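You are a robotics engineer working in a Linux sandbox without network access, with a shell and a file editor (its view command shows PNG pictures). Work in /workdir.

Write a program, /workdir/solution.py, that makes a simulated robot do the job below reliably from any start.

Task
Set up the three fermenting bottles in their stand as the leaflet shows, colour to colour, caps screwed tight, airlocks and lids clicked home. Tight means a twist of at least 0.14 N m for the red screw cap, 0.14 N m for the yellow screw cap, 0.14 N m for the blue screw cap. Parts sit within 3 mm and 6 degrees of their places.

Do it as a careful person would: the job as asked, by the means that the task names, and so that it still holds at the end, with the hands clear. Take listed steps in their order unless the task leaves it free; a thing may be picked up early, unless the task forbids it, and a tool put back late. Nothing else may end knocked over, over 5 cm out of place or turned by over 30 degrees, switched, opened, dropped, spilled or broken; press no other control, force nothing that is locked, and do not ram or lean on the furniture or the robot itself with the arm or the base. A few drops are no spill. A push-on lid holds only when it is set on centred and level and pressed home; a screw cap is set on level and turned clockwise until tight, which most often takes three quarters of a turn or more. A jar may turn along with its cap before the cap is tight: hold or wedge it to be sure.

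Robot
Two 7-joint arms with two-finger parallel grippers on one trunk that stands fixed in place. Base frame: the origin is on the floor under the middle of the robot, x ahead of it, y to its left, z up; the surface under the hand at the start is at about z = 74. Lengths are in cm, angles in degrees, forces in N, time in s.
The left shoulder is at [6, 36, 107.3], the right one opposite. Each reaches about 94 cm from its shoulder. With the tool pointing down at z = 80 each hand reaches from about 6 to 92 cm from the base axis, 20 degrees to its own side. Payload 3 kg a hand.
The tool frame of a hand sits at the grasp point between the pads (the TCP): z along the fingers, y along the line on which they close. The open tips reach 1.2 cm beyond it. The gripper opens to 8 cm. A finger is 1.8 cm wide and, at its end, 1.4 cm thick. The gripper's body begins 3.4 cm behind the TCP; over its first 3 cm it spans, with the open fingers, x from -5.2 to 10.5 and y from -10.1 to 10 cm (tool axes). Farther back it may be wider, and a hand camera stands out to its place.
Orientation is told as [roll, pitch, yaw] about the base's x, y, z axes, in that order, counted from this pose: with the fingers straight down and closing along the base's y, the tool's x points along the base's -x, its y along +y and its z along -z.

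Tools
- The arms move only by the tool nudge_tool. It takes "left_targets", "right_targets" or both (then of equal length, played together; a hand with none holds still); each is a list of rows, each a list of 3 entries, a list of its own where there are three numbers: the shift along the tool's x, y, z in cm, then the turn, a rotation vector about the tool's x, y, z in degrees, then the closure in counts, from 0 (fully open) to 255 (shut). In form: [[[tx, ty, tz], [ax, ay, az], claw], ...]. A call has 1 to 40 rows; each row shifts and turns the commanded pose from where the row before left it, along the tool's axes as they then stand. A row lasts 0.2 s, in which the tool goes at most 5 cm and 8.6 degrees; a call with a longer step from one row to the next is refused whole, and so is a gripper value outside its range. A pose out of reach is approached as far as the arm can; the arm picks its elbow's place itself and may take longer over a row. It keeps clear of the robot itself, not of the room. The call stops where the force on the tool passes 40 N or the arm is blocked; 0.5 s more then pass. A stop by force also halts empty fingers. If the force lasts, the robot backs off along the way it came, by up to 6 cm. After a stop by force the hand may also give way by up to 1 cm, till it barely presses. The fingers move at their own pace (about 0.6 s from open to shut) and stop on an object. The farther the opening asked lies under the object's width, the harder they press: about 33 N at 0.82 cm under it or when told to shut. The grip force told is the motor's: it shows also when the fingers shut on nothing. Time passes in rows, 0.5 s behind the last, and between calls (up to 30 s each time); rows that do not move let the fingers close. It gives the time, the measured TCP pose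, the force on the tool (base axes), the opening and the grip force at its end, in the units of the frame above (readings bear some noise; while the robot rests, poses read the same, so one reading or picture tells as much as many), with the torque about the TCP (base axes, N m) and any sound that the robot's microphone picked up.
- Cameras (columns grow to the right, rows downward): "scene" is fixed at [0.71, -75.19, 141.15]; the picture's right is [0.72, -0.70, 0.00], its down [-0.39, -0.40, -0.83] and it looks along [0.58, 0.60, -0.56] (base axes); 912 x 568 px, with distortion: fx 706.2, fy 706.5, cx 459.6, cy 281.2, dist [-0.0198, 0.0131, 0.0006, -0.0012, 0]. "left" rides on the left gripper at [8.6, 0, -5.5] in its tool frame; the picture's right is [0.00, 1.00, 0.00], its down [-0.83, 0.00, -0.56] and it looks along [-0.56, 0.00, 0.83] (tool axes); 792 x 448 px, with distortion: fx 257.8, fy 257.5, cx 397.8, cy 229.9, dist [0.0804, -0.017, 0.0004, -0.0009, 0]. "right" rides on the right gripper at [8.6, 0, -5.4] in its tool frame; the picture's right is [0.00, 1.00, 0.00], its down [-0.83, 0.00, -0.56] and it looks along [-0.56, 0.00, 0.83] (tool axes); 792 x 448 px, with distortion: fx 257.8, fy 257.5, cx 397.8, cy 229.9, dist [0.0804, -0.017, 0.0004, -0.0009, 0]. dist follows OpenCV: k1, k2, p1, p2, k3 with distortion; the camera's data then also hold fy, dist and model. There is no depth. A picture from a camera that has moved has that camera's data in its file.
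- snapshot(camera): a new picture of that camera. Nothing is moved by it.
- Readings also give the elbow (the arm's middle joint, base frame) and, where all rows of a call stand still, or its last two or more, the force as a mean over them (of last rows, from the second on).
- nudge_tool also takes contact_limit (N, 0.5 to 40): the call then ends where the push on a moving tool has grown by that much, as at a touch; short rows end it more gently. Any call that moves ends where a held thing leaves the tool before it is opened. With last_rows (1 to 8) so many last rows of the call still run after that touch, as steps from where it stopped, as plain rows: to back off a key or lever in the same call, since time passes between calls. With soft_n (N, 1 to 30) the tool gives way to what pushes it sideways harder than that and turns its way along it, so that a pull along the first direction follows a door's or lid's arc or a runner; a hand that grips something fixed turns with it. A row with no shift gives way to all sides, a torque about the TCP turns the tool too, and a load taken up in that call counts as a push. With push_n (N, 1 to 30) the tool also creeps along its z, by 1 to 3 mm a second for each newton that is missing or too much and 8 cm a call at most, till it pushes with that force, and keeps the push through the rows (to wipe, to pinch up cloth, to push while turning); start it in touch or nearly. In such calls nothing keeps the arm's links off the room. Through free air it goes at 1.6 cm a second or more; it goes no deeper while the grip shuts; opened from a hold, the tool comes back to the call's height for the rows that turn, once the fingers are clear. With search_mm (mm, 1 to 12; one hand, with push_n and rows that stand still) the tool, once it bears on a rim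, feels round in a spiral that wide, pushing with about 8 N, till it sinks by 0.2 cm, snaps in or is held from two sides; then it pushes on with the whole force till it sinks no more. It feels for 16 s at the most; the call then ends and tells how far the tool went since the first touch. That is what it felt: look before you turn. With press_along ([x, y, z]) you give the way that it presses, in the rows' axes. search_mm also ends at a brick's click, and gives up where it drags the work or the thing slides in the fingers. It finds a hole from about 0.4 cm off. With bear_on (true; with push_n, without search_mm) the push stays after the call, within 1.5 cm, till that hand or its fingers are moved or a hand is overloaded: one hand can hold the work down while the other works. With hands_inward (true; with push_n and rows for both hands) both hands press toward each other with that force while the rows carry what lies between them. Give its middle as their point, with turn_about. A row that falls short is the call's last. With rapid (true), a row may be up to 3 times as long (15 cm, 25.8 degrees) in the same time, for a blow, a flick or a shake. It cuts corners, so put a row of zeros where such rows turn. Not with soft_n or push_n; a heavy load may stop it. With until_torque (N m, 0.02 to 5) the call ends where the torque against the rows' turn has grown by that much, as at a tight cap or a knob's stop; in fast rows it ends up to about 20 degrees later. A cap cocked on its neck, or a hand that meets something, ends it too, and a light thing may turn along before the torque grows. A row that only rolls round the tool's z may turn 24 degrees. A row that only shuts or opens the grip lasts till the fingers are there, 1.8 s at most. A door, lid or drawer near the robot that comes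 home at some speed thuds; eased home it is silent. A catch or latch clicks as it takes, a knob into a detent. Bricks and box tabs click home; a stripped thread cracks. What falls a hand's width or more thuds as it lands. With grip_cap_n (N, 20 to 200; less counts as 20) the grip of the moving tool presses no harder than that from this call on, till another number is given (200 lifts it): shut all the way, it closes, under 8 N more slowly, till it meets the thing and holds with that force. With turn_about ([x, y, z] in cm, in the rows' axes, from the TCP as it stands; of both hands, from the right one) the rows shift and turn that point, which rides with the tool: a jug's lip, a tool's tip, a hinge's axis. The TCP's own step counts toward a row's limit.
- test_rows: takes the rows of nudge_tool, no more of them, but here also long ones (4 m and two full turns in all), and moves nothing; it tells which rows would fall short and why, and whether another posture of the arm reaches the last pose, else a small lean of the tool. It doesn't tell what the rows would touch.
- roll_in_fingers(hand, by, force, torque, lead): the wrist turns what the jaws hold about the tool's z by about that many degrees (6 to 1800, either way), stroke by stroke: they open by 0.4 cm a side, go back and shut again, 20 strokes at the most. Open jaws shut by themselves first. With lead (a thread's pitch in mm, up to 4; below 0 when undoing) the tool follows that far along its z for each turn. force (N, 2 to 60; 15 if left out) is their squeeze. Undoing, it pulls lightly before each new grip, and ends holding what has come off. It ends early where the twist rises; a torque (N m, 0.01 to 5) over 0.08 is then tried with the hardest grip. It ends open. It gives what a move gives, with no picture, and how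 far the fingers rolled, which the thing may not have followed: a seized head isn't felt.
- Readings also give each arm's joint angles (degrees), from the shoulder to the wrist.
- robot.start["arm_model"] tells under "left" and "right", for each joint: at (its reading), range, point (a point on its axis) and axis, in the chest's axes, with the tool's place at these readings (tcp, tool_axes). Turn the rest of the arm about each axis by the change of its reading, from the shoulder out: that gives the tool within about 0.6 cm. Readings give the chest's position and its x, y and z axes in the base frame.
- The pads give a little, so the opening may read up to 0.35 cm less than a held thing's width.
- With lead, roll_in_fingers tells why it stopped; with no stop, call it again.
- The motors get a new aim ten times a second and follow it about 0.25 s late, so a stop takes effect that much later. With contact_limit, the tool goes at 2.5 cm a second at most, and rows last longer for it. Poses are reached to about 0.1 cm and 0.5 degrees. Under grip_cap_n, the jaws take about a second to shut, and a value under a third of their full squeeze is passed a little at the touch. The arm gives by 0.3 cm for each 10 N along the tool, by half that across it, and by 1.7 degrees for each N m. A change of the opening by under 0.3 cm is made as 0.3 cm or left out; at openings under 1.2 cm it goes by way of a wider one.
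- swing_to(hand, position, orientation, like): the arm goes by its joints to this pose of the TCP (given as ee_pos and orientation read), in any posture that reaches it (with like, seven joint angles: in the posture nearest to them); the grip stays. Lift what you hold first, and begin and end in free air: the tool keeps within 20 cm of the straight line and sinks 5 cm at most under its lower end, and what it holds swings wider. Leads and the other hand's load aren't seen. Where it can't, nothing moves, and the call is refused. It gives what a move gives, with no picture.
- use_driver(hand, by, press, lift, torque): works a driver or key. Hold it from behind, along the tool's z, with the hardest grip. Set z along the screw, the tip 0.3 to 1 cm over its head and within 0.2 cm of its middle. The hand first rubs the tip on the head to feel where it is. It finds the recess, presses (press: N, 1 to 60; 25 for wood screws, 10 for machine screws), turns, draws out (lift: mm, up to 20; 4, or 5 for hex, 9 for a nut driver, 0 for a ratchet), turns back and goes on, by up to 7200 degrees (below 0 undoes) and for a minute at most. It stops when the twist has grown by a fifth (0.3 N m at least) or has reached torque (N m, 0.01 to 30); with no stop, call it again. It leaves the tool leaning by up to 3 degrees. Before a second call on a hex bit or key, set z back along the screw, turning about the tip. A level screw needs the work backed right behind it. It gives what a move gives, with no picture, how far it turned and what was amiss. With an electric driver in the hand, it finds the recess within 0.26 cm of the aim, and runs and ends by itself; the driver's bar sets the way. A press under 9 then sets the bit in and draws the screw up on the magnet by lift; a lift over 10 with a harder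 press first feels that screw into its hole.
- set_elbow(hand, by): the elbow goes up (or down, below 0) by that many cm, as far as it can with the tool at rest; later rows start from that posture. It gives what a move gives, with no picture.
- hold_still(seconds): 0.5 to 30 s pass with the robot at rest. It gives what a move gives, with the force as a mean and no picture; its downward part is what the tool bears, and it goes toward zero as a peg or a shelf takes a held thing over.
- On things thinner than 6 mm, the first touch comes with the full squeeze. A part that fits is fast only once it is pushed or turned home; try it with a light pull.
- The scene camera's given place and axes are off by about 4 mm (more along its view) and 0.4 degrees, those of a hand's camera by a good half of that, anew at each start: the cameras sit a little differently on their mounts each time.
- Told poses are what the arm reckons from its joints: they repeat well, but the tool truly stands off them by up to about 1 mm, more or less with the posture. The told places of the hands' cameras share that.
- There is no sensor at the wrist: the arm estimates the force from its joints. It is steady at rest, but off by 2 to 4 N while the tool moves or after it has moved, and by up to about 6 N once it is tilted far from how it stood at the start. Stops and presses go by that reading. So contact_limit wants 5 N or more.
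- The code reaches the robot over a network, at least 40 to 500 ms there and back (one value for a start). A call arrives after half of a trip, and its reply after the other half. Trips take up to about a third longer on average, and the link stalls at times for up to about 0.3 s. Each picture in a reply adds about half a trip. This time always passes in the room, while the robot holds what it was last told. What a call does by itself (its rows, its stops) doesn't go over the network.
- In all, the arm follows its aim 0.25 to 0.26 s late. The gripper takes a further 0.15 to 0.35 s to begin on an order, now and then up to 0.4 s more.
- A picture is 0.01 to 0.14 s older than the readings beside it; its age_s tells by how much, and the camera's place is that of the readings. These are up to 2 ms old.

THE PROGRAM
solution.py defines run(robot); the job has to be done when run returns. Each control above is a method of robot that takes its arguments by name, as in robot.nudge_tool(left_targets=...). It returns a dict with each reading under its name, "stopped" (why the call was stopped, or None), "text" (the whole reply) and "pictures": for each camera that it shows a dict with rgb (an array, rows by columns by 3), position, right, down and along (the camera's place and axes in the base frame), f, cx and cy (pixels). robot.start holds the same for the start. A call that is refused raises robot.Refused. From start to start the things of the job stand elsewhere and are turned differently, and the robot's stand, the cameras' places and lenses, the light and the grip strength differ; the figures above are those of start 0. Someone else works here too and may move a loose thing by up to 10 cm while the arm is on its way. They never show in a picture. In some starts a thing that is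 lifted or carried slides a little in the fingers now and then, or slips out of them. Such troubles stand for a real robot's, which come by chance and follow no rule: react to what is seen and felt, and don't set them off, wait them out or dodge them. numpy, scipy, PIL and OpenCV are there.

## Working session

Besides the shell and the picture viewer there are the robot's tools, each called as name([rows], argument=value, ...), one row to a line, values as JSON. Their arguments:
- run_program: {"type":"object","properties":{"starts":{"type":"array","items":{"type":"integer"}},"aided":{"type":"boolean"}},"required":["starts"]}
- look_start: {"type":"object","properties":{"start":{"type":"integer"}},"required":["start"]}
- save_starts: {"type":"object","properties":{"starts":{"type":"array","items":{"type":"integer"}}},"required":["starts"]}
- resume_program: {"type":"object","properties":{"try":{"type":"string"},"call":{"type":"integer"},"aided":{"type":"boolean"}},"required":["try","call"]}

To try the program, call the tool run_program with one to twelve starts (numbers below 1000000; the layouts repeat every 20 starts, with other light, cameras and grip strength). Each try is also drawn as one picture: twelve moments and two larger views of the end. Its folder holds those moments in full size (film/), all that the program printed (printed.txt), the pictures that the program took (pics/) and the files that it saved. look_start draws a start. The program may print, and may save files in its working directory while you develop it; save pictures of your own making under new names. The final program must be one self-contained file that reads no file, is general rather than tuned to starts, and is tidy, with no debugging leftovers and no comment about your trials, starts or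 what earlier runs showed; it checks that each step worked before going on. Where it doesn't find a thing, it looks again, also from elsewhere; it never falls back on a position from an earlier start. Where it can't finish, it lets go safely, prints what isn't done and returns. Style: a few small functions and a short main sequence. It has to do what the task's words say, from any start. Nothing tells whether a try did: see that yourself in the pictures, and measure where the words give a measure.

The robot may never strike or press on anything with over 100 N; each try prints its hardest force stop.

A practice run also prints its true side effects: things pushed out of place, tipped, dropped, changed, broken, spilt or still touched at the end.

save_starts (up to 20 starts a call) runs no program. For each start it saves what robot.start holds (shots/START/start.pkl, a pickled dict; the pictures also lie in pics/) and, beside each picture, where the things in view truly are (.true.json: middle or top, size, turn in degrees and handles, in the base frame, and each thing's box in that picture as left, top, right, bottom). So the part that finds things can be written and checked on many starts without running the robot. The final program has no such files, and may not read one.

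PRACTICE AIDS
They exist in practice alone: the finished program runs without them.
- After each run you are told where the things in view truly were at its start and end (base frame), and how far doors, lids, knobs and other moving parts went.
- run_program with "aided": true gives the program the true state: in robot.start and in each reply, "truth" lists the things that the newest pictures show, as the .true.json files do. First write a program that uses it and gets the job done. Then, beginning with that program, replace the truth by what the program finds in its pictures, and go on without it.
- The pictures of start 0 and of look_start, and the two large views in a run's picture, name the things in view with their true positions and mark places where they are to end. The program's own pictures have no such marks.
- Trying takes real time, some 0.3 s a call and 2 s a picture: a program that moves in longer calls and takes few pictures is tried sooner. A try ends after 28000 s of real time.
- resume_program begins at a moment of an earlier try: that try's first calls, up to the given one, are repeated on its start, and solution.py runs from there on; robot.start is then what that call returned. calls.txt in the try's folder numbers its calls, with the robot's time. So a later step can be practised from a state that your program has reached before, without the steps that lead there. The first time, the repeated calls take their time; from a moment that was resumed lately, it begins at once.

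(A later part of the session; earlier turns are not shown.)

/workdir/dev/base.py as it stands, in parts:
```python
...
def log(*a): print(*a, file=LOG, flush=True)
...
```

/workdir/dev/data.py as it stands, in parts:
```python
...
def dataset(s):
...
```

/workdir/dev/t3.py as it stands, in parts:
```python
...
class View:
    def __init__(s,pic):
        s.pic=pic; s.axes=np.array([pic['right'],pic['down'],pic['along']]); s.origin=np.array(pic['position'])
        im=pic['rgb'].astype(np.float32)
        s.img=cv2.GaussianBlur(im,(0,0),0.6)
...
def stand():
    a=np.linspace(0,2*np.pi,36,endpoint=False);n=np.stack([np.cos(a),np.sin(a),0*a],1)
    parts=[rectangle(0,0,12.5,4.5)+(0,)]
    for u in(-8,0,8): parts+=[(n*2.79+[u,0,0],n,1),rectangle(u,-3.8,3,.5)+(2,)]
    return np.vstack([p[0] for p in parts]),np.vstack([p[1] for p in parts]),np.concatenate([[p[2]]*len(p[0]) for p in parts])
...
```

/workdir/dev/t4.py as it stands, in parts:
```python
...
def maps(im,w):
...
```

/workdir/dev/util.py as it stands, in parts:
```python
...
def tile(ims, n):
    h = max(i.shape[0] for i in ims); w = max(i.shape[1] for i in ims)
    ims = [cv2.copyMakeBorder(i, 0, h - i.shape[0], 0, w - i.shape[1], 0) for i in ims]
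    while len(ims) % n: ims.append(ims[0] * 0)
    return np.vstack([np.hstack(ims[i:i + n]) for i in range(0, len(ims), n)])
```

```bash
mkdir -p /workdir/src && cd /workdir && cat > src/a_model.py <<'EOF'
"""Sets up three fermenting bottles in their stand. Lengths in cm, angles in degrees, forces in N."""
from dataclasses import dataclass, replace

import cv2
import numpy as np
from scipy import ndimage
from scipy.spatial import cKDTree
from scipy.spatial.transform import Rotation

UP = np.array([0.0, 0.0, 1.0])
TABLE = 74.0
COLOURS = ("red", "yellow", "blue")
STEPS = ("bottle", "ring", "cap", "airlock", "bell", "lid")

# ---------------------------------------------------------------- the parts and the hand

# A part is a pile of tubes about its axis: outer radius, inner radius, from, to, share of its colour.
TUBES = {
    "bottle": [(2.72, 0, -3.5, -0.2, 1)],
    "ring": [(2.2, 1.58, -0.5, 0.5, 1)],
    "cap": [(1.85, 0, -1.15, 0.7, 1), (0.9, 0.47, 0.7, 1.15, 0)],
    "airlock": [(1.5, 0, -1.25, 2.5, 0.9), (1.53, 0, -0.5, 0.15, 1), (0.43, 0, -3.05, 3.05, 0.8)],
    "bell": [(0.9, 0, -1.55, 1.55, 1)],
    "lid": [(1.8, 0, -1.0, 1.0, 1)],
}
RADIUS = {"bottle": 2.7, "ring": 2.2, "cap": 1.85, "airlock": 1.5, "bell": 0.9, "lid": 1.8}
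HALF = {"bottle": 6.3, "ring": 0.5, "cap": 1.15, "airlock": 3.05, "bell": 1.55, "lid": 1.0}
# Height of each mounted part's middle over the table.
SEAT = {"bottle": 7.3, "ring": 11.2, "cap": 13.4, "airlock": 15.8, "bell": 17.6, "lid": 18.6}
STAND_SIZE = np.array([25.0, 9.0, 3.0])
HOLE = {"red": -8.0, "yellow": 0.0, "blue": 8.0}
HOLE_RADIUS, STRIP_ASIDE = 2.78, -3.8


@dataclass
class Part:
    """A round part. Its axis points to the end that is on top once it is mounted."""
    kind: str
    colour: str
    centre: np.ndarray
    axis: np.ndarray
    score: float = 0.0

    def __str__(self):
        return f"{self.colour} {self.kind}"

    @property
    def lying(self):
        return abs(self.axis[2]) < 0.5


def unit(v):
    return v / np.maximum(np.linalg.norm(v, axis=-1, keepdims=True), 1e-9)


def heading(yaw):
    a = np.radians(yaw)
    return np.stack([np.cos(a), np.sin(a), 0 * a], -1)


def azimuth(v):
    return np.degrees(np.arctan2(v[..., 1], v[..., 0]))


def turn(vector):
    return Rotation.from_rotvec(vector, degrees=True).as_matrix()


def across(axis):
    """Two unit vectors square to the axis and to each other."""
    u = unit(np.cross(axis, UP if abs(axis[2]) < 0.9 else [1.0, 0, 0]))
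    return u, np.cross(axis, u)


def grid(*ranges):
    return np.stack(np.meshgrid(*ranges, indexing="ij"), -1)


def hand_balls(opening):
    """Balls (x, y, z, radius) that fill the hand, in the tool frame; the first ten are the fingers."""
    finger = [(0.7, 0.5, 0.8), (0.75, -0.4, 0.9), (1.2, -1.4, 1.0), (1.6, -2.3, 1.1), (1.7, -3.2, 1.1)]
    balls = [(0, s * (opening / 2 + y), z, r) for s in (-1, 1) for y, z, r in finger]
    balls += [(x, y, -4.7, 1.35) for x in (-0.9, 0.9) for y in np.linspace(-9, 9, 11)]
    balls += [(0, y, z, 2.6) for y in np.linspace(-7.8, 7.8, 7) for z in (-6.5, -9)]
    balls += [(-3.8, 0, -5.7, 1.9), (9.3, 0, -6.4, 2.3), (6.5, 0, -8.2, 1.5), (4, 0, -9, 1.5)]
    balls += [(0, 0, z, 5.0) for z in (-13.5, -17, -21, -25)]
    balls += [(5, s * 5, -13, 2.8) for s in (-1, 1)]
    return np.array(balls, float)


EOF
cat > src/b_see.py <<'EOF'
# ---------------------------------------------------------------- seeing

def ramp(x, low, high):
    return np.clip((x - low) / (high - low), 0, 1)


class Camera:
    """What is learnt about a hand camera: its white, and its shift and turn on the mount."""

    def __init__(self, picture):
        rgb = picture["rgb"]
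        fingers = np.concatenate([rgb[-48:-8, 150:200], rgb[-48:-8, -192:-142]]).reshape(-1, 3)
        self.white = 2.05 * np.median(fingers, 0).astype(np.float32)
        self.fix = np.zeros(6)


class View:
    """One picture, with a map of each part colour. balls are the fingers, in the base frame."""

    def __init__(self, picture, camera, balls):
        self.lens, self.camera, self.balls = picture, camera, balls
        self.told_axes = np.array([picture[k] for k in ("right", "down", "along")], float)
        self.rgb = cv2.GaussianBlur(picture["rgb"].astype(np.float32), (0, 0), 0.6) / camera.white
        r, g, b = np.log(self.rgb + 0.02).transpose(2, 0, 1)
        warm, lemon, lit = r - g, g - b, ramp(self.rgb.max(2), 0.09, 0.16)
        self.maps = {
            "red": ramp(warm - 0.8 * np.maximum(lemon, 0), 0.18, 0.4) * lit,
            "yellow": ramp(lemon - 0.9 * warm, 0.22, 0.45) * ramp(warm, 0, 0.08) * lit,
            "blue": ramp(-lemon, 0.02, 0.22) * lit,
            "white": ramp(abs(warm) + abs(lemon), 0.36, 0.22) * ramp(self.rgb[..., 1], 0.22, 0.4),
        }

    @property
    def eye(self):
        return self.lens["position"] + self.camera.fix[:3] @ self.told_axes

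    @property
    def axes(self):
        return turn(self.camera.fix[3:]).T @ self.told_axes

    def project(self, points):
        x, y, z = np.moveaxis((points - self.eye) @ self.axes.T, -1, 0)
        x, y = x / np.maximum(z, 0.1), y / np.maximum(z, 0.1)
        k1, k2, p1, p2, k3 = self.lens["dist"]
        r2 = np.minimum(x * x + y * y, 3.5)
        k = 1 + r2 * (k1 + r2 * (k2 + r2 * k3))
        u = x * k + 2 * p1 * x * y + p2 * (r2 + 2 * x * x)
        v = y * k + 2 * p2 * x * y + p1 * (r2 + 2 * y * y)
        return np.stack([self.lens["f"] * u + self.lens["cx"], self.lens["fy"] * v + self.lens["cy"]], -1)

    def ray(self, pixel):
        k = self.lens
        matrix = np.array([[k["f"], 0, k["cx"]], [0, k["fy"], k["cy"]], [0, 0, 1]])
        x, y = cv2.undistortPoints(np.array([[pixel]], float), matrix, np.array(k["dist"], float))[0, 0]
        return np.array([x, y, 1]) @ self.axes

    def at_height(self, ray, z):
        return self.eye + ray * (z - self.eye[2]) / min(ray[2], -1e-3)

    def sample(self, image, points):
        """The image at a two-dimensional array of points."""
        return cv2.remap(image, self.project(points).astype(np.float32), None, cv2.INTER_LINEAR)

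    def shows(self, points):
        """Which points are in the picture and not behind a finger."""
        pixels = self.project(points)
        inside = ((pixels > 3) & (pixels < np.array(self.rgb.shape[1::-1]) - 4)).all(-1)
        rays, balls = points - self.eye, self.balls[:, :3] - self.eye
        nearest = unit(rays) @ balls.T
        hit = (balls ** 2).sum(1) - nearest ** 2 < (self.balls[:, 3] + 0.15) ** 2
        return inside & ~(hit & (nearest < np.linalg.norm(rays, axis=-1)[..., None] + 0.5)).any(-1)

    def blobs(self, colour):
        """Rays through the middles of the patches of a colour."""
        _, _, stats, middles = cv2.connectedComponentsWithStats((self.maps[colour] > 0.5).astype(np.uint8))
        return [self.ray(m) for m, s in zip(middles[1:], stats[1:]) if 25 < s[cv2.CC_STAT_AREA] < 12000]


def cast(parts, eye, rays):
    """How far each unit ray goes till it meets one of the parts, and the share of colour there."""
    depth, paint = np.full(rays.shape[:-1], np.inf), np.zeros(rays.shape[:-1], np.float32)
    for part in parts:
        start = eye - part.centre
        height, climb = start @ part.axis, rays @ part.axis + 1e-9
        slant = 1 - climb ** 2 + 1e-8
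        middle = (height * climb - rays @ start) / slant
        miss = start @ start - height ** 2 - slant * middle ** 2
        for outer, inner, low, high, share in TUBES[part.kind]:
            body, bore = (np.sqrt(np.maximum(r * r - miss, 0) / slant) for r in (outer, inner))
            ends = np.sort([(low - height) / climb, (high - height) / climb], 0)
            enter = np.maximum(ends[0], middle - body)
            enter = np.where(abs(enter - middle) < bore, middle + bore, enter)
            hit = (enter < np.minimum(ends[1], middle + body)) & (enter < depth)
            depth[hit], paint[hit] = enter[hit], share
    return depth, paint


def painted_middle(part):
    return part.centre + part.axis * np.mean(TUBES[part.kind][0][2:4])


def match(view, part, slack):
    """The part, slid level by up to slack to where its colour fits best; its score is the overlap."""
    step, middle = 0.15, painted_middle(part)
    size, play = int((np.hypot(RADIUS[part.kind], min(HALF[part.kind], 3)) + 0.5) / step), int(slack / step)
    axes = np.array(across(unit(middle - view.eye)))
    span = np.arange(-size - play, size + play + 1) * step
    points = middle + grid(span, span) @ axes
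    inner = slice(play, len(span) - play)
    depth, paint = cast([part], view.eye, unit(points[inner, inner] - view.eye))
    window = cv2.dilate(np.isfinite(depth).astype(np.float32), cv2.getStructuringElement(cv2.MORPH_ELLIPSE, (9, 9)))
    seen = view.sample(view.maps[part.colour], points)
    both, found = cv2.matchTemplate(seen, paint, cv2.TM_CCORR), cv2.matchTemplate(seen ** 2, window, cv2.TM_CCORR)
    overlap = both / (found + (paint ** 2).sum() - both + 1e-6)
    best = np.unravel_index(overlap.argmax(), overlap.shape)
    moved = view.at_height(middle + (np.array(best) - play) * step @ axes - view.eye, middle[2])
    return replace(part, centre=part.centre + moved - middle, score=float(overlap[best]))


def resting(kind, colour, where, axis):
    """A part that rests on the table with its coloured piece over the given place."""
    part = Part(kind, colour, np.zeros(3), axis)
    part.centre = np.append((where - painted_middle(part))[:2], TABLE + (RADIUS if part.lying else HALF)[kind])
    return part


def guesses(view, kind, colour, axes, near):
    """The best fit of one kind of part to each patch of its colour at a place that near accepts."""
    height = painted_middle(resting(kind, colour, np.zeros(3), axes[0]))[2]
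    for ray in view.blobs(colour):
        where = view.at_height(ray, height)
        if near(where):
            slack = 2.4 if kind == "bottle" else 1.0
            yield max((match(view, resting(kind, colour, where, a), slack) for a in axes), key=lambda p: p.score)


def confirm(views, part):
    """The part as the better half of the views that show its place see it."""
    fits = [match(v, part, 0.75) for v in views if v.shows(painted_middle(part))]
    fits = sorted(fits, key=lambda p: -p.score)[:max(min(2, len(views)), len(fits) // 2)] or [replace(part, score=0)]
    weights = [p.score + 1e-6 for p in fits]
    return replace(part, centre=np.average([p.centre for p in fits], 0, weights), score=np.mean(weights))


def apart(a, b):
    return np.linalg.norm((a - b)[..., :2], axis=-1)


def candidates(views, kind, colour, axes, near):
    """All places where a part of this kind may be, the likeliest first."""
    found = []
    for part in sorted((p for v in views for p in guesses(v, kind, colour, axes, near)), key=lambda p: -p.score):
        if part.score > 0.4 and all(apart(part.centre, p.centre) > 1 for p in found):
            found.append(confirm(views, part))
    return sorted(found, key=lambda p: -p.score)


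EOF
cat > dev/t5.py <<'EOF'
from data import *
import time
exec(open('/workdir/src/a_model.py').read()+open('/workdir/src/b_see.py').read())
def mkviews(data,tag='survey'):
    cams={a:Camera([e for e in data if e['arm']==a][0]['pic']) for a in('left','right')}
    out=[]
    for e in data:
        if e['tag']==tag:
            b=hand_balls(8)[:10]; b[:,:3]=b[:,:3]@e['R'].T+e['p']
            out.append(View(e['pic'],cams[e['arm']],b)); out[-1].arm=e['arm']
    return out
NAMES={'bottle':'brew bottle','ring':'neck ring','cap':'screw cap','airlock':'airlock','lid':'vented lid'}
if __name__=='__main__':
  for s in map(int,sys.argv[1:]):
    data,truth=dataset(s); views=mkviews(data); t0=time.time(); line=''
    near=lambda w: 20<w[0]<100 and -85<w[1]<55
    for kind in STEPS:
        for colour in (('white',) if kind=='bell' else COLOURS):
            axes=heading(np.arange(0,360,20.)) if kind=='airlock' else [UP]
            c=candidates(views,kind,colour,axes,near)
            T=[t for t in truth if t['name']==('airlock bell' if kind=='bell' else f'{colour} {NAMES[kind]}')]
            def tag(p):
                for t in T:
                    if apart(p.centre,np.array(t['centre']))<1.2: return '*' if kind!='airlock' else '*(%d)'%((azimuth(-p.axis)-t['yaw']+180)%360-180)
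                return '' if T else '?'
            line+=f" | {colour[0]}{kind[:3]} "+' '.join(f"{p.score:.2f}{tag(p)}" for p in c[:4 if kind=='bell' else 2])
    print(s,round(time.time()-t0,1),line)
EOF
python dev/t5.py 20 21 22 23 24 25
```

```text
20 9.0  | rbot 0.33* | ybot 0.65 0.57 | bbot 0.52* | rrin 0.81* 0.69 | yrin 0.78* 0.69 | brin 0.90* 0.67 | rcap 0.84* 0.79 | ycap 0.85* 0.77 | bcap 0.80? 0.79? | rair 0.85*(-2) 0.76 | yair 0.78 0.78 | bair 0.88? 0.86? | wbel 0.93* 0.93* 0.91* 0.65 | rlid 0.96* 0.91 | ylid 0.94* 0.88 | blid 0.97? 0.90?
21 8.9  | rbot 0.50* 0.44 | ybot 0.58 0.50 | bbot 0.38* | rrin 0.86* 0.66 | yrin 0.87* 0.64 | brin 0.90* 0.64 | rcap 0.81* 0.79 | ycap 0.86* 0.79 | bcap 0.79? 0.79? | rair 0.85*(-5) 0.76 | yair 0.77*(-1) 0.76 | bair 0.89? 0.76? | wbel 0.94* 0.93* 0.91* 0.80* | rlid 0.96* 0.86 | ylid 0.95* 0.88 | blid 0.97? 0.86?
22 8.8  | rbot 0.54 0.51 | ybot 0.64 0.57 | bbot 0.60* 0.58* | rrin 0.82* 0.71 | yrin 0.86* 0.69 | brin 0.91* 0.69 | rcap 0.80* 0.76 | ycap 0.88* 0.78 | bcap 0.81? 0.79? | rair 0.86*(4) 0.82*(4) | yair 0.77 0.76 | bair 0.89? 0.76? | wbel 0.94* 0.94* 0.93* 0.91* | rlid 0.93 0.92 | ylid 0.94* 0.87 | blid 0.97? 0.91?
23 10.2  | rbot 0.52* 0.52* | ybot 0.65 0.61 | bbot 0.68* 0.41 | rrin 0.83* 0.69 | yrin 0.86* 0.68 | brin 0.93* 0.71 | rcap 0.81* 0.79 | ycap 0.84* 0.77 | bcap 0.81? 0.79? | rair 0.86*(3) 0.77*(-17) | yair 0.77 0.75*(-1) | bair 0.93? 0.77? | wbel 0.95* 0.94* 0.93* 0.89* | rlid 0.96* 0.90 | ylid 0.95* 0.86 | blid 0.98? 0.95?
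24 6.9  | rbot 0.51* 0.39 | ybot 0.63 0.57 | bbot 0.44* 0.41 | rrin 0.85* 0.62 | yrin 0.92* 0.72 | brin 0.90* 0.66 | rcap 0.79 0.79* | ycap 0.85* 0.78 | bcap 0.82? 0.79? | rair 0.84*(-2) 0.79 | yair 0.77*(86) 0.76 | bair 0.92? 0.76? | wbel 0.95* 0.94* 0.91* 0.66* | rlid 0.96* 0.85 | ylid 0.97* 0.90 | blid 0.98? 0.93?
25 9.2  | rbot 0.43* 0.40 | ybot 0.50* 0.44 | bbot 0.52* 0.40 | rrin 0.89* 0.66 | yrin 0.84* 0.62 | brin 0.89* 0.61 | rcap 0.85* 0.79 | ycap 0.86* 0.79 | bcap 0.82? 0.79? | rair 0.84*(2) 0.76 | yair 0.75 0.74*(-5) | bair 0.91? 0.74? | wbel 0.92* 0.91* 0.70* 0.64 | rlid 0.96* 0.85 | ylid 0.95* 0.86 | blid 0.97? 0.85?
```

```bash
cd /workdir && cat > dev/t6.py <<'EOF'
from t5 import *
ims=[]
for s in (21,24):
  data,truth=dataset(s); views=mkviews(data)
  for kind,colour in(('bottle','red'),('bottle','yellow'),('bottle','blue'),('airlock','yellow'),('cap','red')):
    t=[t for t in truth if t['name']==f'{colour} {NAMES[kind]}'][0]
    p=Part(kind,colour,np.array(t['centre']),-heading(np.array(t['yaw'])) if kind=='airlock' else UP)
    vs=sorted([v for v in views if v.shows(painted_middle(p))],key=lambda v:np.linalg.norm(v.eye-p.centre))[:4]
    for v in vs:
        m=painted_middle(p);ax=np.array(across(unit(m-v.eye)));sp=np.arange(-60,60)*.075
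        P=m+grid(sp,sp)@ax[::-1]
        d,pt=cast([p],v.eye,unit(P-v.eye))
        a=np.clip(v.sample(v.rgb,P)*255,0,255)[...,::-1];f=v.sample(v.maps[colour],P)
        ims+=[a.astype(np.uint8),(np.stack([pt,f,f],-1)*255).astype(np.uint8)]
    ims+=[ims[-1]*0]*(8-2*len(vs))
cv2.imwrite('/tmp/a.png',tile(ims,8))
EOF
python dev/t6.py
```

```text
(no output)
```

View /tmp/a.png

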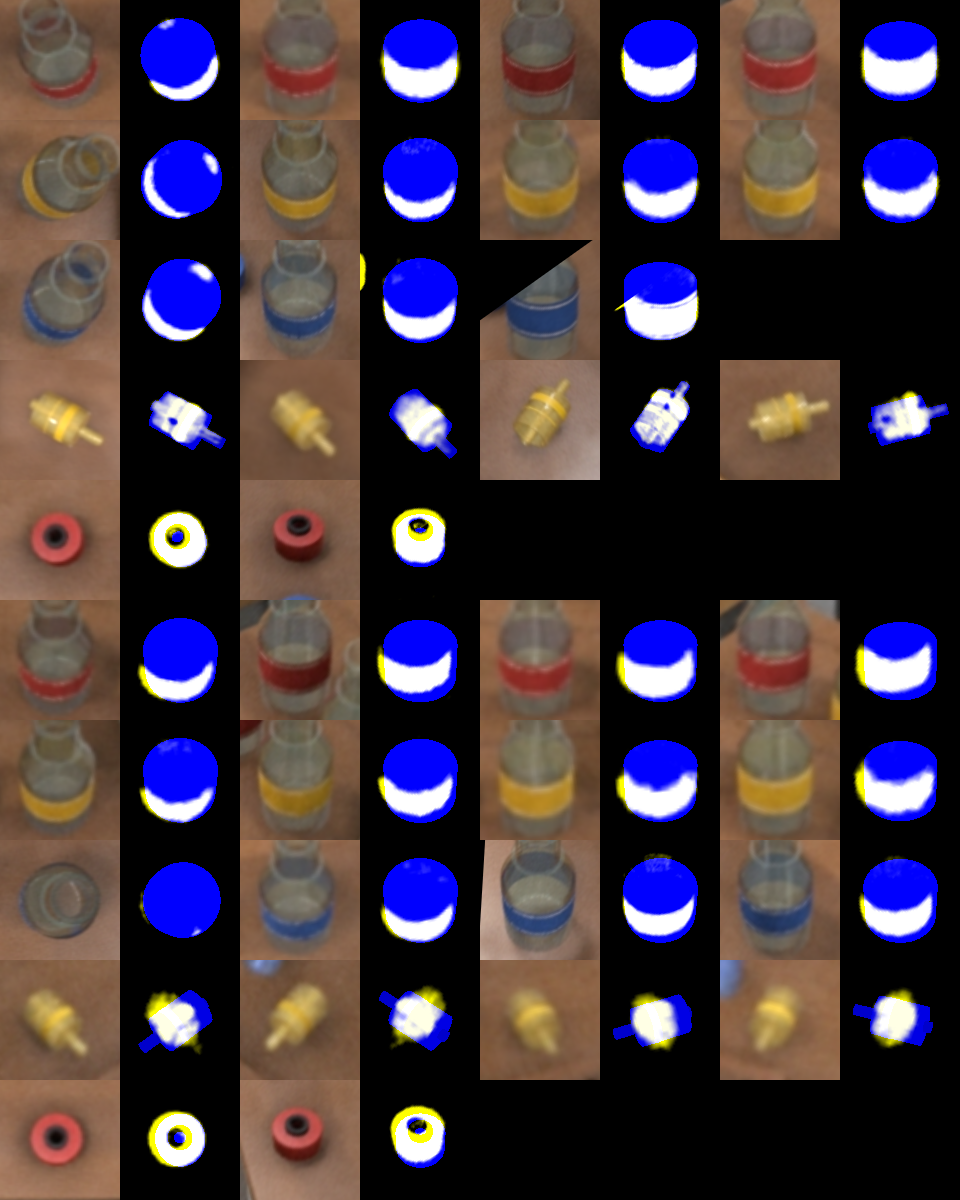

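```bash
cd /workdir && python - <<'EOF'
import re
p='src/a_model.py';s=open(p).read()
s=s.replace('"bottle": [(2.72, 0, -3.5, -0.2, 1)],','"bottle": [(2.72, 0, -3.5, -0.2, 1), (2.71, 0, -3.51, -0.19, 0)],')
open(p,'w').write(s)
p='src/b_see.py';s=open(p).read()
s=s.replace('''    seen = view.sample(view.maps[part.colour], points)
''','''    seen, light = view.sample(view.maps[part.colour], points), view.sample(view.rgb, points).max(-1)
    seen *= ramp(light * (seen.sum() + 1e-3) / ((light * seen).sum() + 1e-3), 0.45, 0.65)
''')
s=s.replace('ramp(lemon - 0.9 * warm, 0.22, 0.45)','ramp(lemon - 1.1 * warm, 0.1, 0.32)')
open(p,'w').write(s)
EOF
python dev/t5.py 20 21 22 23 24 25 26 27 28 29 > /tmp/o1 & cd /workdir; python dev/t5.py 30 31 32 33 34 35 36 37 38 39 > /tmp/o2; wait; cat /tmp/o1 /tmp/o2 | sed 's/0\././g'
```

```text
20 11.9  | rbot .89* .57 | ybot .88* .64 | bbot .90* .57 | rrin .83* .69 | yrin .76* .74 | brin .88* .65 | rcap .86* .72 | ycap .85* .73 | bcap .79? .73? | rair .85*(-2) .77 | yair .85*(-10) .81 | bair .88? .84? | wbel .92* .91* .89* .63 | rlid .90* .84 | ylid .90* .79 | blid .92? .82?
21 11.8  | rbot .92* .59 | ybot .87* .58 | bbot .91* .59 | rrin .83* .62 | yrin .82* .81* | brin .88* .59 | rcap .78* .77 | ycap .87* .77 | bcap .79? .70? | rair .85*(-5) .76 | yair .90*(-1) .78 | bair .88? .75? | wbel .93* .93* .90* .69* | rlid .94* .78 | ylid .93* .92* | blid .90? .87?
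22 12.1  | rbot .93* .59 | ybot .88* .87* | bbot .92* .64 | rrin .82* .70 | yrin .81* .69 | brin .87* .65 | rcap .81* .74 | ycap .88* .77 | bcap .83? .73? | rair .86*(4) .77 | yair .84*(-8) .84*(-8) | bair .87? .74? | wbel .93* .93* .89* .89* | rlid .89* .88* | ylid .93* .83 | blid .91? .83?
23 15.3  | rbot .93* .92* | ybot .86* .60 | bbot .91* .81* | rrin .79* .70 | yrin .85* .69 | brin .87* .69 | rcap .84* .72 | ycap .84* .76 | bcap .84? .75? | rair .86*(3) .77*(-17) | yair .88*(-1) .78 | bair .92? .75? | wbel .94* .93* .92* .87* | rlid .90* .84 | ylid .93* .82 | blid .93? .89?
24 11.9  | rbot .92* .60 | ybot .88* .64 | bbot .91* .66 | rrin .84* .62 | yrin .86* .72 | brin .86* .64 | rcap .79* .77 | ycap .85* .73 | bcap .83? .76? | rair .84*(-2) .79 | yair .88*(86) .77 | bair .91? .77? | wbel .94* .93* .90* .67* | rlid .94* .80 | ylid .90* .85 | blid .93? .83?
25 14.5  | rbot .92* .53 | ybot .87* .60 | bbot .92* .53 | rrin .85* .61 | yrin .82* .63 | brin .88* .52 | rcap .82* .74 | ycap .85* .75 | bcap .85? .69? | rair .84*(2) .76 | yair .86*(-5) .78 | bair .90? .72? | wbel .90* .88* .68* .63 | rlid .91* .81 | ylid .93* .78 | blid .88? .78?
26 14.4  | rbot .93* .59 | ybot .87* .86* | bbot .92* .59 | rrin .86* .68 | yrin .82* .72 | brin .89* .66 | rcap .86* .77 | ycap .85* .75 | bcap .84? .71? | rair .84*(-10) .82*(170) | yair .89*(-4) .80 | bair .87? .73? | wbel .94* .94* .94* .65 | rlid .94* .82 | ylid .91* .81 | blid .90? .85?
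27 13.5  | rbot .91* .60 | ybot .87* .61 | bbot .91* .64 | rrin .86* .64 | yrin .86* .69 | brin .87* .65 | rcap .85* .71 | ycap .83* .75 | bcap .83? .69? | rair .84*(7) .76 | yair .88*(1) .77 | bair .89? .80? | wbel .90* .87* .86* .59 | rlid .88* .83 | ylid .93* .81 | blid .88? .82?
28 16.9  | rbot .93* .57 | ybot .84* .73* | bbot .90* .63 | rrin .87* .65 | yrin .76* .71 | brin .89* .88* | rcap .86* .77 | ycap .85* .76 | bcap .81? .69? | rair .79*(7) .77 | yair .91*(-3) .80 | bair .87? .74? | wbel .91* .84* .82* .53 | rlid .94* .82 | ylid .92* .82 | blid .86? .81?
29 1.8  | rbot .92* .58 | ybot .89* .60 | bbot .90* .58 | rrin .85* .65 | yrin .81* .71 | brin .85* .65 | rcap .81* .77 | ycap .83* .75 | bcap .85? .71? | rair .84*(1) .77 | yair .87*(-4) .78 | bair .86? .74? | wbel .94* .92* .91* .62 | rlid .93* .85 | ylid .91* .81 | blid .90? .88?
30 13.2  | rbot .91* .76* | ybot .85* .85* | bbot .91* .59 | rrin .83* .71 | yrin .84* .81* | brin .88* .58 | rcap .85* .76 | ycap .83* .72 | bcap .79* .74 | rair .88*(-4) .77 | yair .84*(-6) .80 | bair .88? .87? | wbel .94* .92* .91* .90* | rlid .93* .88* | ylid .87 .87* | blid .93? .84?
31 13.1  | rbot .92* .59 | ybot .88* .59 | bbot .92* .66 | rrin .85* .67 | yrin .85* .70 | brin .89* .71 | rcap .86* .76 | ycap .80* .76 | bcap .82? .72? | rair .87*(-4) .80 | yair .85*(-4) .78 | bair .87? .79? | wbel .90* .90* .90* .60 | rlid .93* .83 | ylid .93* .80 | blid .91? .89?
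32 12.1  | rbot .90* .85* | ybot .86* .75 | bbot .92* .62 | rrin .78* .74 | yrin .80* .71 | brin .87* .84* | rcap .83* .76 | ycap .86* .72 | bcap .82? .74? | rair .87*(-1) .83*(179) | yair .87*(-7) .79 | bair .89? .75? | wbel .92* .89* .87* .60 | rlid .93* .89* | ylid .89* .85 | blid .92? .89?
33 14.0  | rbot .91* .56 | ybot .88* .59 | bbot .88* .58 | rrin .79* .55 | yrin .84* .63 | brin .88* .60 | rcap .77* .75 | ycap .86* .77 | bcap .72? .70? | rair .82*(-6) .77 | yair .89*(-2) .76 | bair .89? .74? | wbel .92* .91* .87* .66 | rlid .92* .77 | ylid .94* .81 | blid .89? .81?
34 14.8  | rbot .93* .50 | ybot .64* .60 | bbot .92* .63 | rrin .82* .69 | yrin .83* .62 | brin .86* .64 | rcap .86* .74 | ycap .88* .74 | bcap .84? .73? | rair .83*(2) .75 | yair .84*(-11) .76 | bair .87? .75? | wbel .89* .88* .84* .63 | rlid .91* .85 | ylid .92* .81 | blid .91? .81?
35 15.3  | rbot .91* .90 | ybot .85* .79* | bbot .86* .81* | rrin .84* .70 | yrin .80* .71* | brin .87* .65* | rcap .80* .75 | ycap .75 .74 | bcap .82? .78? | rair .87*(0) .77 | yair .89*(6) .89*(6) | bair .92? .73? | wbel .91* .90* .88* .87* | rlid .92* .90* | ylid .91* .91* | blid .92? .90?
36 12.1  | rbot .93* .61 | ybot .88* .58 | bbot .89* .53 | rrin .78* .67 | yrin .82* .70 | brin .86* .65 | rcap .85* .75 | ycap .82* .75 | bcap .81? .75? | rair .87*(5) .80 | yair .85*(-10) .79 | bair .86? .73? | wbel .93* .93* .88* .60 | rlid .92* .82 | ylid .92* .82 | blid .94? .82?
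37 14.2  | rbot .92* .55 | ybot .86* .60 | bbot .90* .64 | rrin .85* .66 | yrin .86* .68 | brin .89* .53 | rcap .85* .74 | ycap .83* .72 | bcap .81? .71? | rair .86*(-4) .76 | yair .85*(-3) .74 | bair .86? .73? | wbel .91* .89* .86* .60 | rlid .90* .84 | ylid .91* .81 | blid .90? .80?
38 12.5  | rbot .93* .63 | ybot .84* .57 | bbot .91* .53 | rrin .84* .63 | yrin .82* .72 | brin .85* .85* | rcap .83* .75 | ycap .85* .76 | bcap .83? .73? | rair .82*(15) .77 | yair .86*(7) .82*(-173) | bair .93? .75? | wbel .95* .93* .91* .85* | rlid .91* .87* | ylid .92* .91* | blid .91? .88?
39 13.5  | rbot .91* .61 | ybot .86* .55 | bbot .90* .50 | rrin .86* .70 | yrin .86* .64 | brin .88* .54 | rcap .83* .74 | ycap .84* .75 | bcap .83? .74? | rair .86*(3) .85*(3) | yair .89*(3) .89*(3) | bair .89? .74? | wbel .94* .94* .93* .86* | rlid .92* .88 | ylid .91* .80 | blid .93? .78?
```

```bash
cd /workdir && python - <<'EOF'
p='src/b_see.py';s=open(p).read()
i=s.index('def guesses(');
s=s[:i]+'''def apart(a, b):
    return np.linalg.norm((a - b)[..., :2], axis=-1)


def confirm(views, part, slack=0.75):
    """The part as several views see it; near views count most, those that it is hidden from least."""
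    fits = [match(v, part, slack) for v in views]
    scores = np.array([p.score for p in fits])
    weights = (0.1 + ramp(scores, 0.4, 0.7)) / [np.sum((v.eye - part.centre) ** 2) for v in views]
    centre = np.average([p.centre for p in fits], 0, weights * (scores + 0.01) ** 3)
    return replace(part, centre=centre, score=np.average(scores, 0, weights))


def candidates(views, kind, colour, axes, near):
    """All places that near accepts where such a part may rest, with the best of the given axes."""
    height = painted_middle(resting(kind, colour, np.zeros(3), axes[0]))[2]
    spots = [(v, v.at_height(ray, height)) for v in views for ray in v.blobs(colour)]
    rough = [match(v, resting(kind, colour, w, axes[0]), 2.4 if kind == "bottle" else 1.2) for v, w in spots if near(w)]
    tried, found = [], []
    for guess in sorted(rough, key=lambda p: -p.score):
        where = painted_middle(guess)
        good = sorted((v for v in views if v.shows(where)), key=lambda v: np.linalg.norm(v.eye - where))
        if guess.score > 0.4 and good and all(apart(where, w) > 1.2 for w in tried):
            tried.append(where)
            if confirm(good, guess).score > 0.35:
                poses = [confirm(good[:3], resting(kind, colour, where, a), 1.0) for a in axes]
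                found.append(confirm(good, max(poses, key=lambda p: p.score)))
    return sorted(found, key=lambda p: -p.score)


'''
open(p,'w').write(s)
EOF
export OMP_NUM_THREADS=1 OPENBLAS_NUM_THREADS=1
python dev/t5.py 20 21 22 23 24 25 26 27 28 29 > /tmp/o1 & cd /workdir; python dev/t5.py 30 31 32 33 34 35 36 37 38 39 > /tmp/o2; wait; cat /tmp/o1 /tmp/o2 | sed 's/0\././g' | cut -c1-400 | awk 'NR%2==0 || NR==15'
```

```text
21 1.5  | rbot .88* .56 | ybot .79* .52 | bbot .82* .54 | rrin .78* .63 | yrin .80* .61 | brin .86* .54 | rcap .79* .74 | ycap .82* .76 | bcap .78? .68? | rair .84*(-5) .75 | yair .88*(-1) .76 | bair .86? .73? | wbel .90* .88* .79* .74* | rlid .90* .80 | ylid .92* .80 | blid .86? .76?
23 13.6  | rbot .91* .55 | ybot .81* .57 | bbot .87* .56 | rrin .75* .66 | yrin .81* .68 | brin .84* .65 | rcap .80* .71 | ycap .80* .74 | bcap .80? .70? | rair .86*(3) .82*(-177) | yair .87*(-1) .76 | bair .91? .73? | wbel .91* .90* .89* .63 | rlid .88* .81 | ylid .91* .80 | blid .85? .83?
25 1.2  | rbot .88* .52 | ybot .83* .57 | bbot .88* .51 | rrin .82* .58 | yrin .79* .60 | brin .76* .54 | rcap .81* .72 | ycap .84* .76 | bcap .84? .68? | rair .83*(2) .75 | yair .85*(-5) .75 | bair .88? .88? | wbel .87* .78* .68* .61 | rlid .89* .79 | ylid .93* .77 | blid .85? .77?
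27 1.9  | rbot .86* .56 | ybot .83* .56 | bbot .86* .60 | rrin .78* .60 | yrin .76* .68 | brin .83* .58 | rcap .82* .67 | ycap .78* .72 | bcap .81? .69? | rair .83*(7) .70 | yair .86*(1) .86*(1) | bair .87? .87? | wbel .87* .82* .79* .62 | rlid .83* .79 | ylid .89* .78 | blid .85? .82?
29 1.4  | rbot .88* .56 | ybot .77* .55 | bbot .86* .57 | rrin .81* .65 | yrin .75* .65 | brin .79* .61 | rcap .80* .74 | ycap .79* .73 | bcap .82? .70? | rair .83*(1) .74 | yair .85*(-4) .75 | bair .85? .85? | wbel .91* .89* .85* .59 | rlid .89* .81 | ylid .88* .78 | blid .87? .82?
31 12.6  | rbot .89* .55 | ybot .78* .54 | bbot .90* .62 | rrin .82* .62 | yrin .81* .66 | brin .88* .62 | rcap .82* .74 | ycap .80* .75 | bcap .79? .70? | rair .86*(-4) .75 | yair .83*(-4) .76 | bair .85? .72? | wbel .88* .83* .82* .63 | rlid .91* .78 | ylid .92* .77 | blid .88? .84?
33 1.7  | rbot .90* .52 | ybot .79* .58 | bbot .86* .85* | rrin .78* .56 | yrin .76* .59 | brin .86* .58 | rcap .73 .72 | ycap .83* .75 | bcap .71? .69? | rair .79*(-6) .76 | yair .88*(-2) .78*(-2) | bair .87? .74? | wbel .85* .84* .80* .62 | rlid .89* .78 | ylid .92* .78 | blid .88? .78?
34 9.4  | rbot .87* .50 | ybot .71* .53 | bbot .90* .58 | rrin .81* .65 | yrin .81* .58 | brin .81* .58 | rcap .83* .74 | ycap .85* .72 | bcap .81? .71? | rair .78*(2) .76*(2) | yair .83*(9) .75 | bair .86? .72? | wbel .87* .87* .84* .81* | rlid .92* .80 | ylid .90* .79 | blid .88? .79?
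35 12.7  | rbot .88* .86* | ybot .80* .79* | bbot .85* .83* | rrin .82* .81* | yrin .78* .68 | brin .84* .83* | rcap .82* .82* | ycap .76* .75* | bcap .81? .80? | rair .86*(0) .75 | yair .86*(6) .86*(6) | bair .91? .91? | wbel .87* .86* .84* .83* | rlid .91* .89* | ylid .87* .79 | blid .88? .88?
37 9.4  | rbot .88* .53 | ybot .85* .56 | bbot .79* .58 | rrin .82* .62 | yrin .80* .66 | brin .85* .50 | rcap .82* .72 | ycap .82* .73 | bcap .79? .71? | rair .85*(-4) .75 | yair .83*(-3) .77*(177) | bair .83? .72? | wbel .85* .85* .74* .61 | rlid .88* .79 | ylid .92* .78 | blid .87? .78?
39 1.7  | rbot .84* .56 | ybot .84* .49 | bbot .87* .56 | rrin .85* .67 | yrin .81* .62 | brin .85* .54 | rcap .79* .68 | ycap .82* .75 | bcap .81? .71? | rair .85*(3) .85*(3) | yair .88*(3) .76 | bair .89? .73? | wbel .91* .91* .88* .87* | rlid .82* .82* | ylid .91* .79 | blid .88? .77?
```

```bash
cd /workdir && cat > dev/t6.py <<'EOF'
from t5 import *
ims=[]
for s in (33,21):
  data,truth=dataset(s); views=mkviews(data)
  for kind,colour in(('cap','red'),('cap','yellow'),('ring','red'),('lid','red')):
    t=[t for t in truth if t['name']==f'{colour} {NAMES[kind]}'][0]
    p=Part(kind,colour,np.array(t['centre']),-heading(np.array(t['yaw'])) if kind=='airlock' else UP)
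    vs=sorted([v for v in views if v.shows(painted_middle(p))],key=lambda v:np.linalg.norm(v.eye-p.centre))[:5]
    for v in vs:
        q=match(v,p,.75)
        m=painted_middle(q);ax=np.array(across(unit(m-v.eye)));sp=np.arange(-60,60)*.05
        P=m+grid(sp,sp)@ax[::-1]
        d,pt=cast([q],v.eye,unit(P-v.eye))
        a=np.clip(v.sample(v.rgb,P)*255,0,255)[...,::-1];f=v.sample(v.maps[colour],P);light=v.sample(v.rgb,P).max(-1)
        f*=ramp(light * (f.sum() + 1e-3) / ((light * f).sum() + 1e-3), 0.45, 0.65)
        a=np.ascontiguousarray(a.astype(np.uint8));cv2.putText(a,'%.2f'%q.score,(2,12),0,.4,(255,255,255))
        ims+=[a,(np.stack([pt,f,f],-1)*255).astype(np.uint8)]
    ims+=[ims[-1]*0]*(10-2*len(vs))
cv2.imwrite('/tmp/a.png',tile(ims,10))
EOF
python dev/t6.py
```

```text
(no output)
```

View /tmp/a.png

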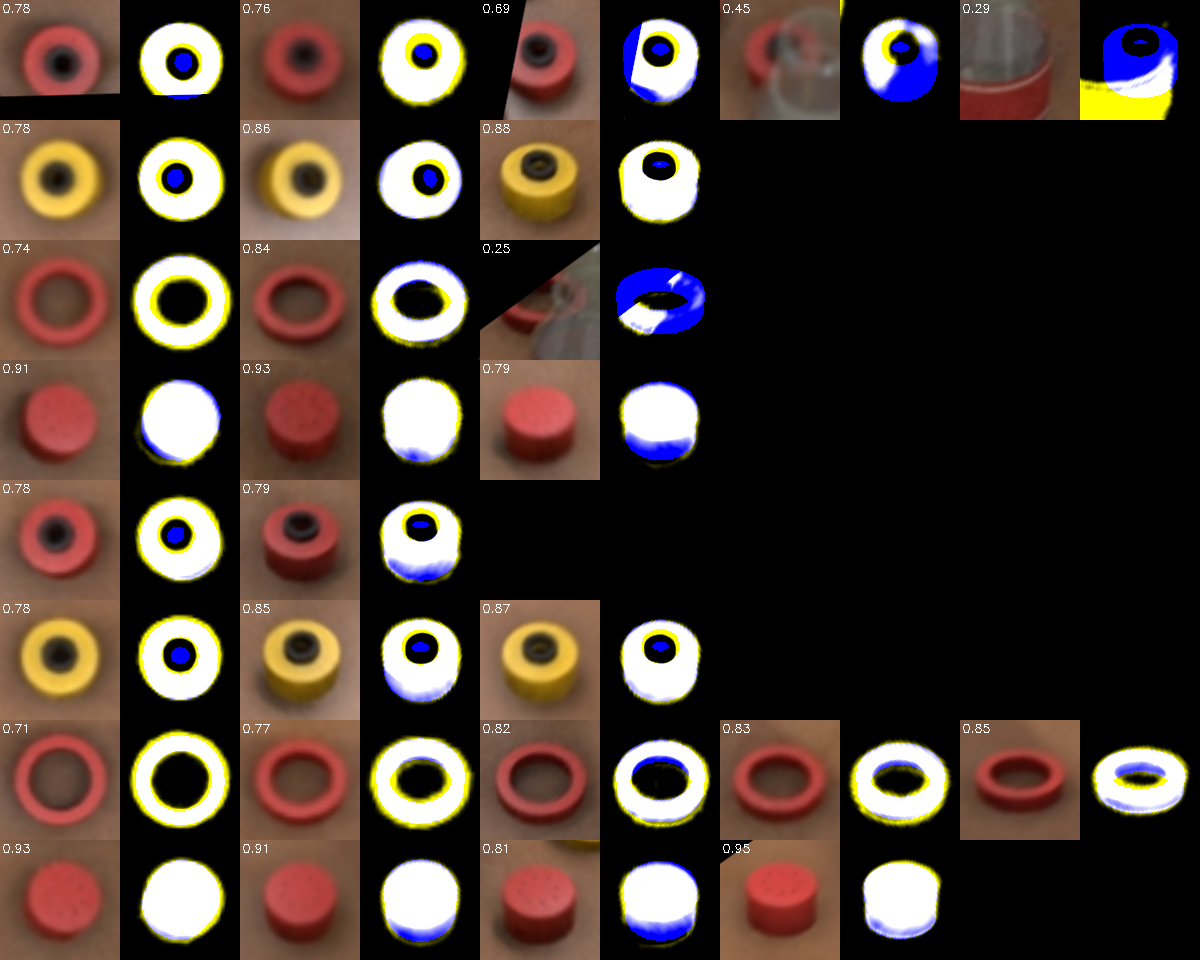

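```bash
cd /workdir && python - <<'EOF'
p='src/a_model.py';s=open(p).read()
s=s.replace('(0.9, 0.47, 0.7, 1.15, 0)],','(0.9, 0.47, 0.7, 1.15, 0), (0.48, 0, 0.7, 0.71, 0)],')
open(p,'w').write(s)
p='src/b_see.py';s=open(p).read()
i=s.index('        warm, lemon, lit');j=s.index('    @property\n    def eye')
s=s[:i]+'''        warm, lemon, lit = r - g, g - b, ramp(self.rgb.max(2), 0.07, 0.16)
        self.maps = {
            "red": ramp(warm - 0.8 * np.maximum(lemon, 0), 0.18, 0.62) * lit,
            "yellow": ramp(lemon - 1.1 * warm, 0.1, 0.54) * ramp(warm, 0, 0.08) * lit,
            "blue": ramp(-lemon, 0.02, 0.38) * lit,
            "white": ramp(abs(warm) + abs(lemon), 0.42, 0.2) * ramp(self.rgb[..., 1], 0.15, 0.38),
        }

'''+s[j:]
s=s.replace('(self.maps[colour] > 0.5)','(self.maps[colour] > 0.35)')
i=s.index('    seen, light =');j=s.index('    both, found')
s=s[:i]+'''    visible = view.shows(points[inner, inner])
    paint, window = paint * visible, window * visible
    seen = ramp(view.sample(view.maps[part.colour], points), *((0, 0.5) if part.kind == "airlock" else (0.4, 0.9)))
'''+s[j:]
open(p,'w').write(s)
p='dev/t5.py';s=open(p).read()
s=s.replace('time.time()','time.process_time()')
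s=s.replace("            def tag(p):","            c=[p for i,p in enumerate(c) if all(apart(p.centre,q.centre)>1.5 for q in c[:i])]\n            def tag(p):")
open(p,'w').write(s)
EOF
export OMP_NUM_THREADS=1 OPENBLAS_NUM_THREADS=1
python dev/t5.py 20 21 22 23 24 25 26 27 28 29 > /tmp/o1 & cd /workdir; python dev/t5.py 30 31 32 33 34 35 36 37 38 39 > /tmp/o2; wait; cat /tmp/o1 /tmp/o2 | sed 's/0\././g' | cut -c1-400 | awk 'NR%3==0 || NR==14|| NR==16'
```

```text
22 12.1  | rbot .75* .57 | ybot .76* .50 | bbot .75* .52 | rrin .91* .61 | yrin .85* .63 | brin .90* .59 | rcap .81* .75 | ycap .86* .75 | bcap .83? .71? | rair .83*(4) .75 | yair .84*(-8) .74 | bair .87? .73? | wbel .94* .89* .84* .60 | rlid .95* .88 | ylid .96* .80 | blid .94? .85?
25 9.7  | rbot .69* .46 | ybot .79* .42 | bbot .71* .47 | rrin .89* .54 | yrin .81* .54 | brin .89* .56 | rcap .87* .72 | ycap .88* .74 | bcap .90? .70? | rair .83*(2) .73 | yair .85*(-5) .74 | bair .89? .74? | wbel .88* .84* .69* .61 | rlid .95* .81 | ylid .97* .82 | blid .94? .80?
28 11.8  | rbot .72* .46 | ybot .79* .60 | bbot .72* .54 | rrin .90* .55 | yrin .78* .64 | brin .88* .60 | rcap .84* .71 | ycap .81* .74 | bcap .83? .71? | rair .79*(7) .75 | yair .91*(-3) .75 | bair .88? .73? | wbel .82* .81* .81* .59 | rlid .94* .83 | ylid .95* .81 | blid .93? .84?
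31 11.8  | rbot .72* .57 | ybot .74* .55 | bbot .76* .52 | rrin .89* .59 | yrin .82* .63 | brin .90* .60 | rcap .85* .74 | ycap .82* .76 | bcap .79? .70? | rair .87*(-4) .74 | yair .84*(-4) .74 | bair .88? .73? | wbel .90* .87* .84* .62 | rlid .96* .82 | ylid .95* .84 | blid .94? .87?
33 1.6  | rbot .69* .47 | ybot .73* .57 | bbot .74* .53 | rrin .87* .58 | yrin .80* .57 | brin .90* .50 | rcap .87* .73 | ycap .84* .73 | bcap .71? .70? | rair .82*(-6) .73 | yair .88*(-2) .74 | bair .88? .77? | wbel .85* .85* .80* .67 | rlid .95* .76 | ylid .95* .78 | blid .93? .78?
34 9.3  | rbot .71* .47 | ybot .71* .40 | bbot .75* .52 | rrin .88* .59 | yrin .85* .55 | brin .88* .58 | rcap .84* .70 | ycap .84* .72 | bcap .84? .72? | rair .85*(2) .75 | yair .84*(9) .74 | bair .87? .73? | wbel .88* .85* .82* .62 | rlid .96* .86 | ylid .93* .77 | blid .94? .83?
35 1.7  | rbot .71* .52 | ybot .75* .51 | bbot .70* .54 | rrin .86* .59 | yrin .83* .67 | brin .90* .53 | rcap .86* .73 | ycap .77* .71 | bcap .84? .72? | rair .86*(0) .74 | yair .86*(6) .74 | bair .92? .73? | wbel .90* .85* .84* .60 | rlid .95* .84 | ylid .90* .84 | blid .94? .82?
37 1.0  | rbot .71* .46 | ybot .74* .47 | bbot .69* .53 | rrin .84* .57 | yrin .86* .62 | brin .90* .55 | rcap .85* .71 | ycap .86* .67 | bcap .82? .71? | rair .85*(-4) .75 | yair .83*(-3) .74 | bair .85? .75? | wbel .88* .86* .80* .65 | rlid .94* .81 | ylid .85 .83* | blid .94? .81?
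```

```bash
cd /workdir && sed -i 's/\*((0, 0.5) if part.kind == "airlock" else (0.4, 0.9)))/*((0, 0.5) if glassy else (0.4, 0.9)))/; s/^    visible = view.shows(points\[inner, inner\])/    visible, glassy = view.shows(points[inner, inner]), part.kind in ("bottle", "airlock")/' src/b_see.py && cat > dev/t7.py <<'EOF'
from t5 import *
def odd(v):
    L=np.log(v.rgb+.02); F=np.dstack([L[...,1]*.45,L[...,0]-L[...,1],L[...,1]-L[...,2]])
    q=np.clip(F[::3,::3]*100+128,0,255).astype(np.uint8)
    bg=(cv2.resize(cv2.medianBlur(q,41),F.shape[1::-1]).astype(np.float32)-127.5)/100
    d=np.linalg.norm(F-bg,axis=2)
    m=(d>.13).astype(np.uint8)
    m=cv2.morphologyEx(m,cv2.MORPH_CLOSE,np.ones((5,5),np.uint8))
    return m.astype(np.float32)
ims=[]
for s in map(int,sys.argv[1:]):
    data,truth=dataset(s); views=mkviews(data)
    C=grid(np.arange(100,20,-.5),np.arange(65,-100,-.5)); O=[odd(v) for v in views]
    H=np.zeros(C.shape[:2]); alive=np.ones(C.shape[:2],bool)
    for h in np.arange(0,28,1.):
        P=np.dstack([C,0*H+74+h]); sh=np.array([v.shows(P) for v in views]); o=np.array([v.sample(m,P) for v,m in zip(views,O)])
        if h==0:
            W=(np.array([v.sample(v.maps['white'],P) for v in views])*sh).sum(0)/np.maximum(sh.sum(0),1)
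            rgb=np.array([v.sample(v.rgb,P) for v in views]);rgb[~sh]=np.nan;rgb=np.nan_to_num(np.nanmedian(rgb,0))
        alive&=((o*sh).sum(0)>=.7*sh.sum(0))&(sh.sum(0)>=2)
        H+=alive
    ims+=[np.clip(rgb[...,::-1]*300,0,255).astype(np.uint8),cv2.applyColorMap(np.clip(H*16,0,255).astype(np.uint8),cv2.COLORMAP_JET),cv2.cvtColor((W*255).astype(np.uint8),cv2.COLOR_GRAY2BGR)]
cv2.imwrite('/tmp/a.png',cv2.resize(tile(ims,3),None,fx=1.6,fy=1.6,interpolation=cv2.INTER_NEAREST))
EOF
python dev/t7.py 20 23 24 35 37 2>&1 | grep -v -i warn | tail -3
```

```text
  rgb=np.array([v.sample(v.rgb,P) for v in views]);rgb[~sh]=np.nan;rgb=np.nan_to_num(np.nanmedian(rgb,0))
```

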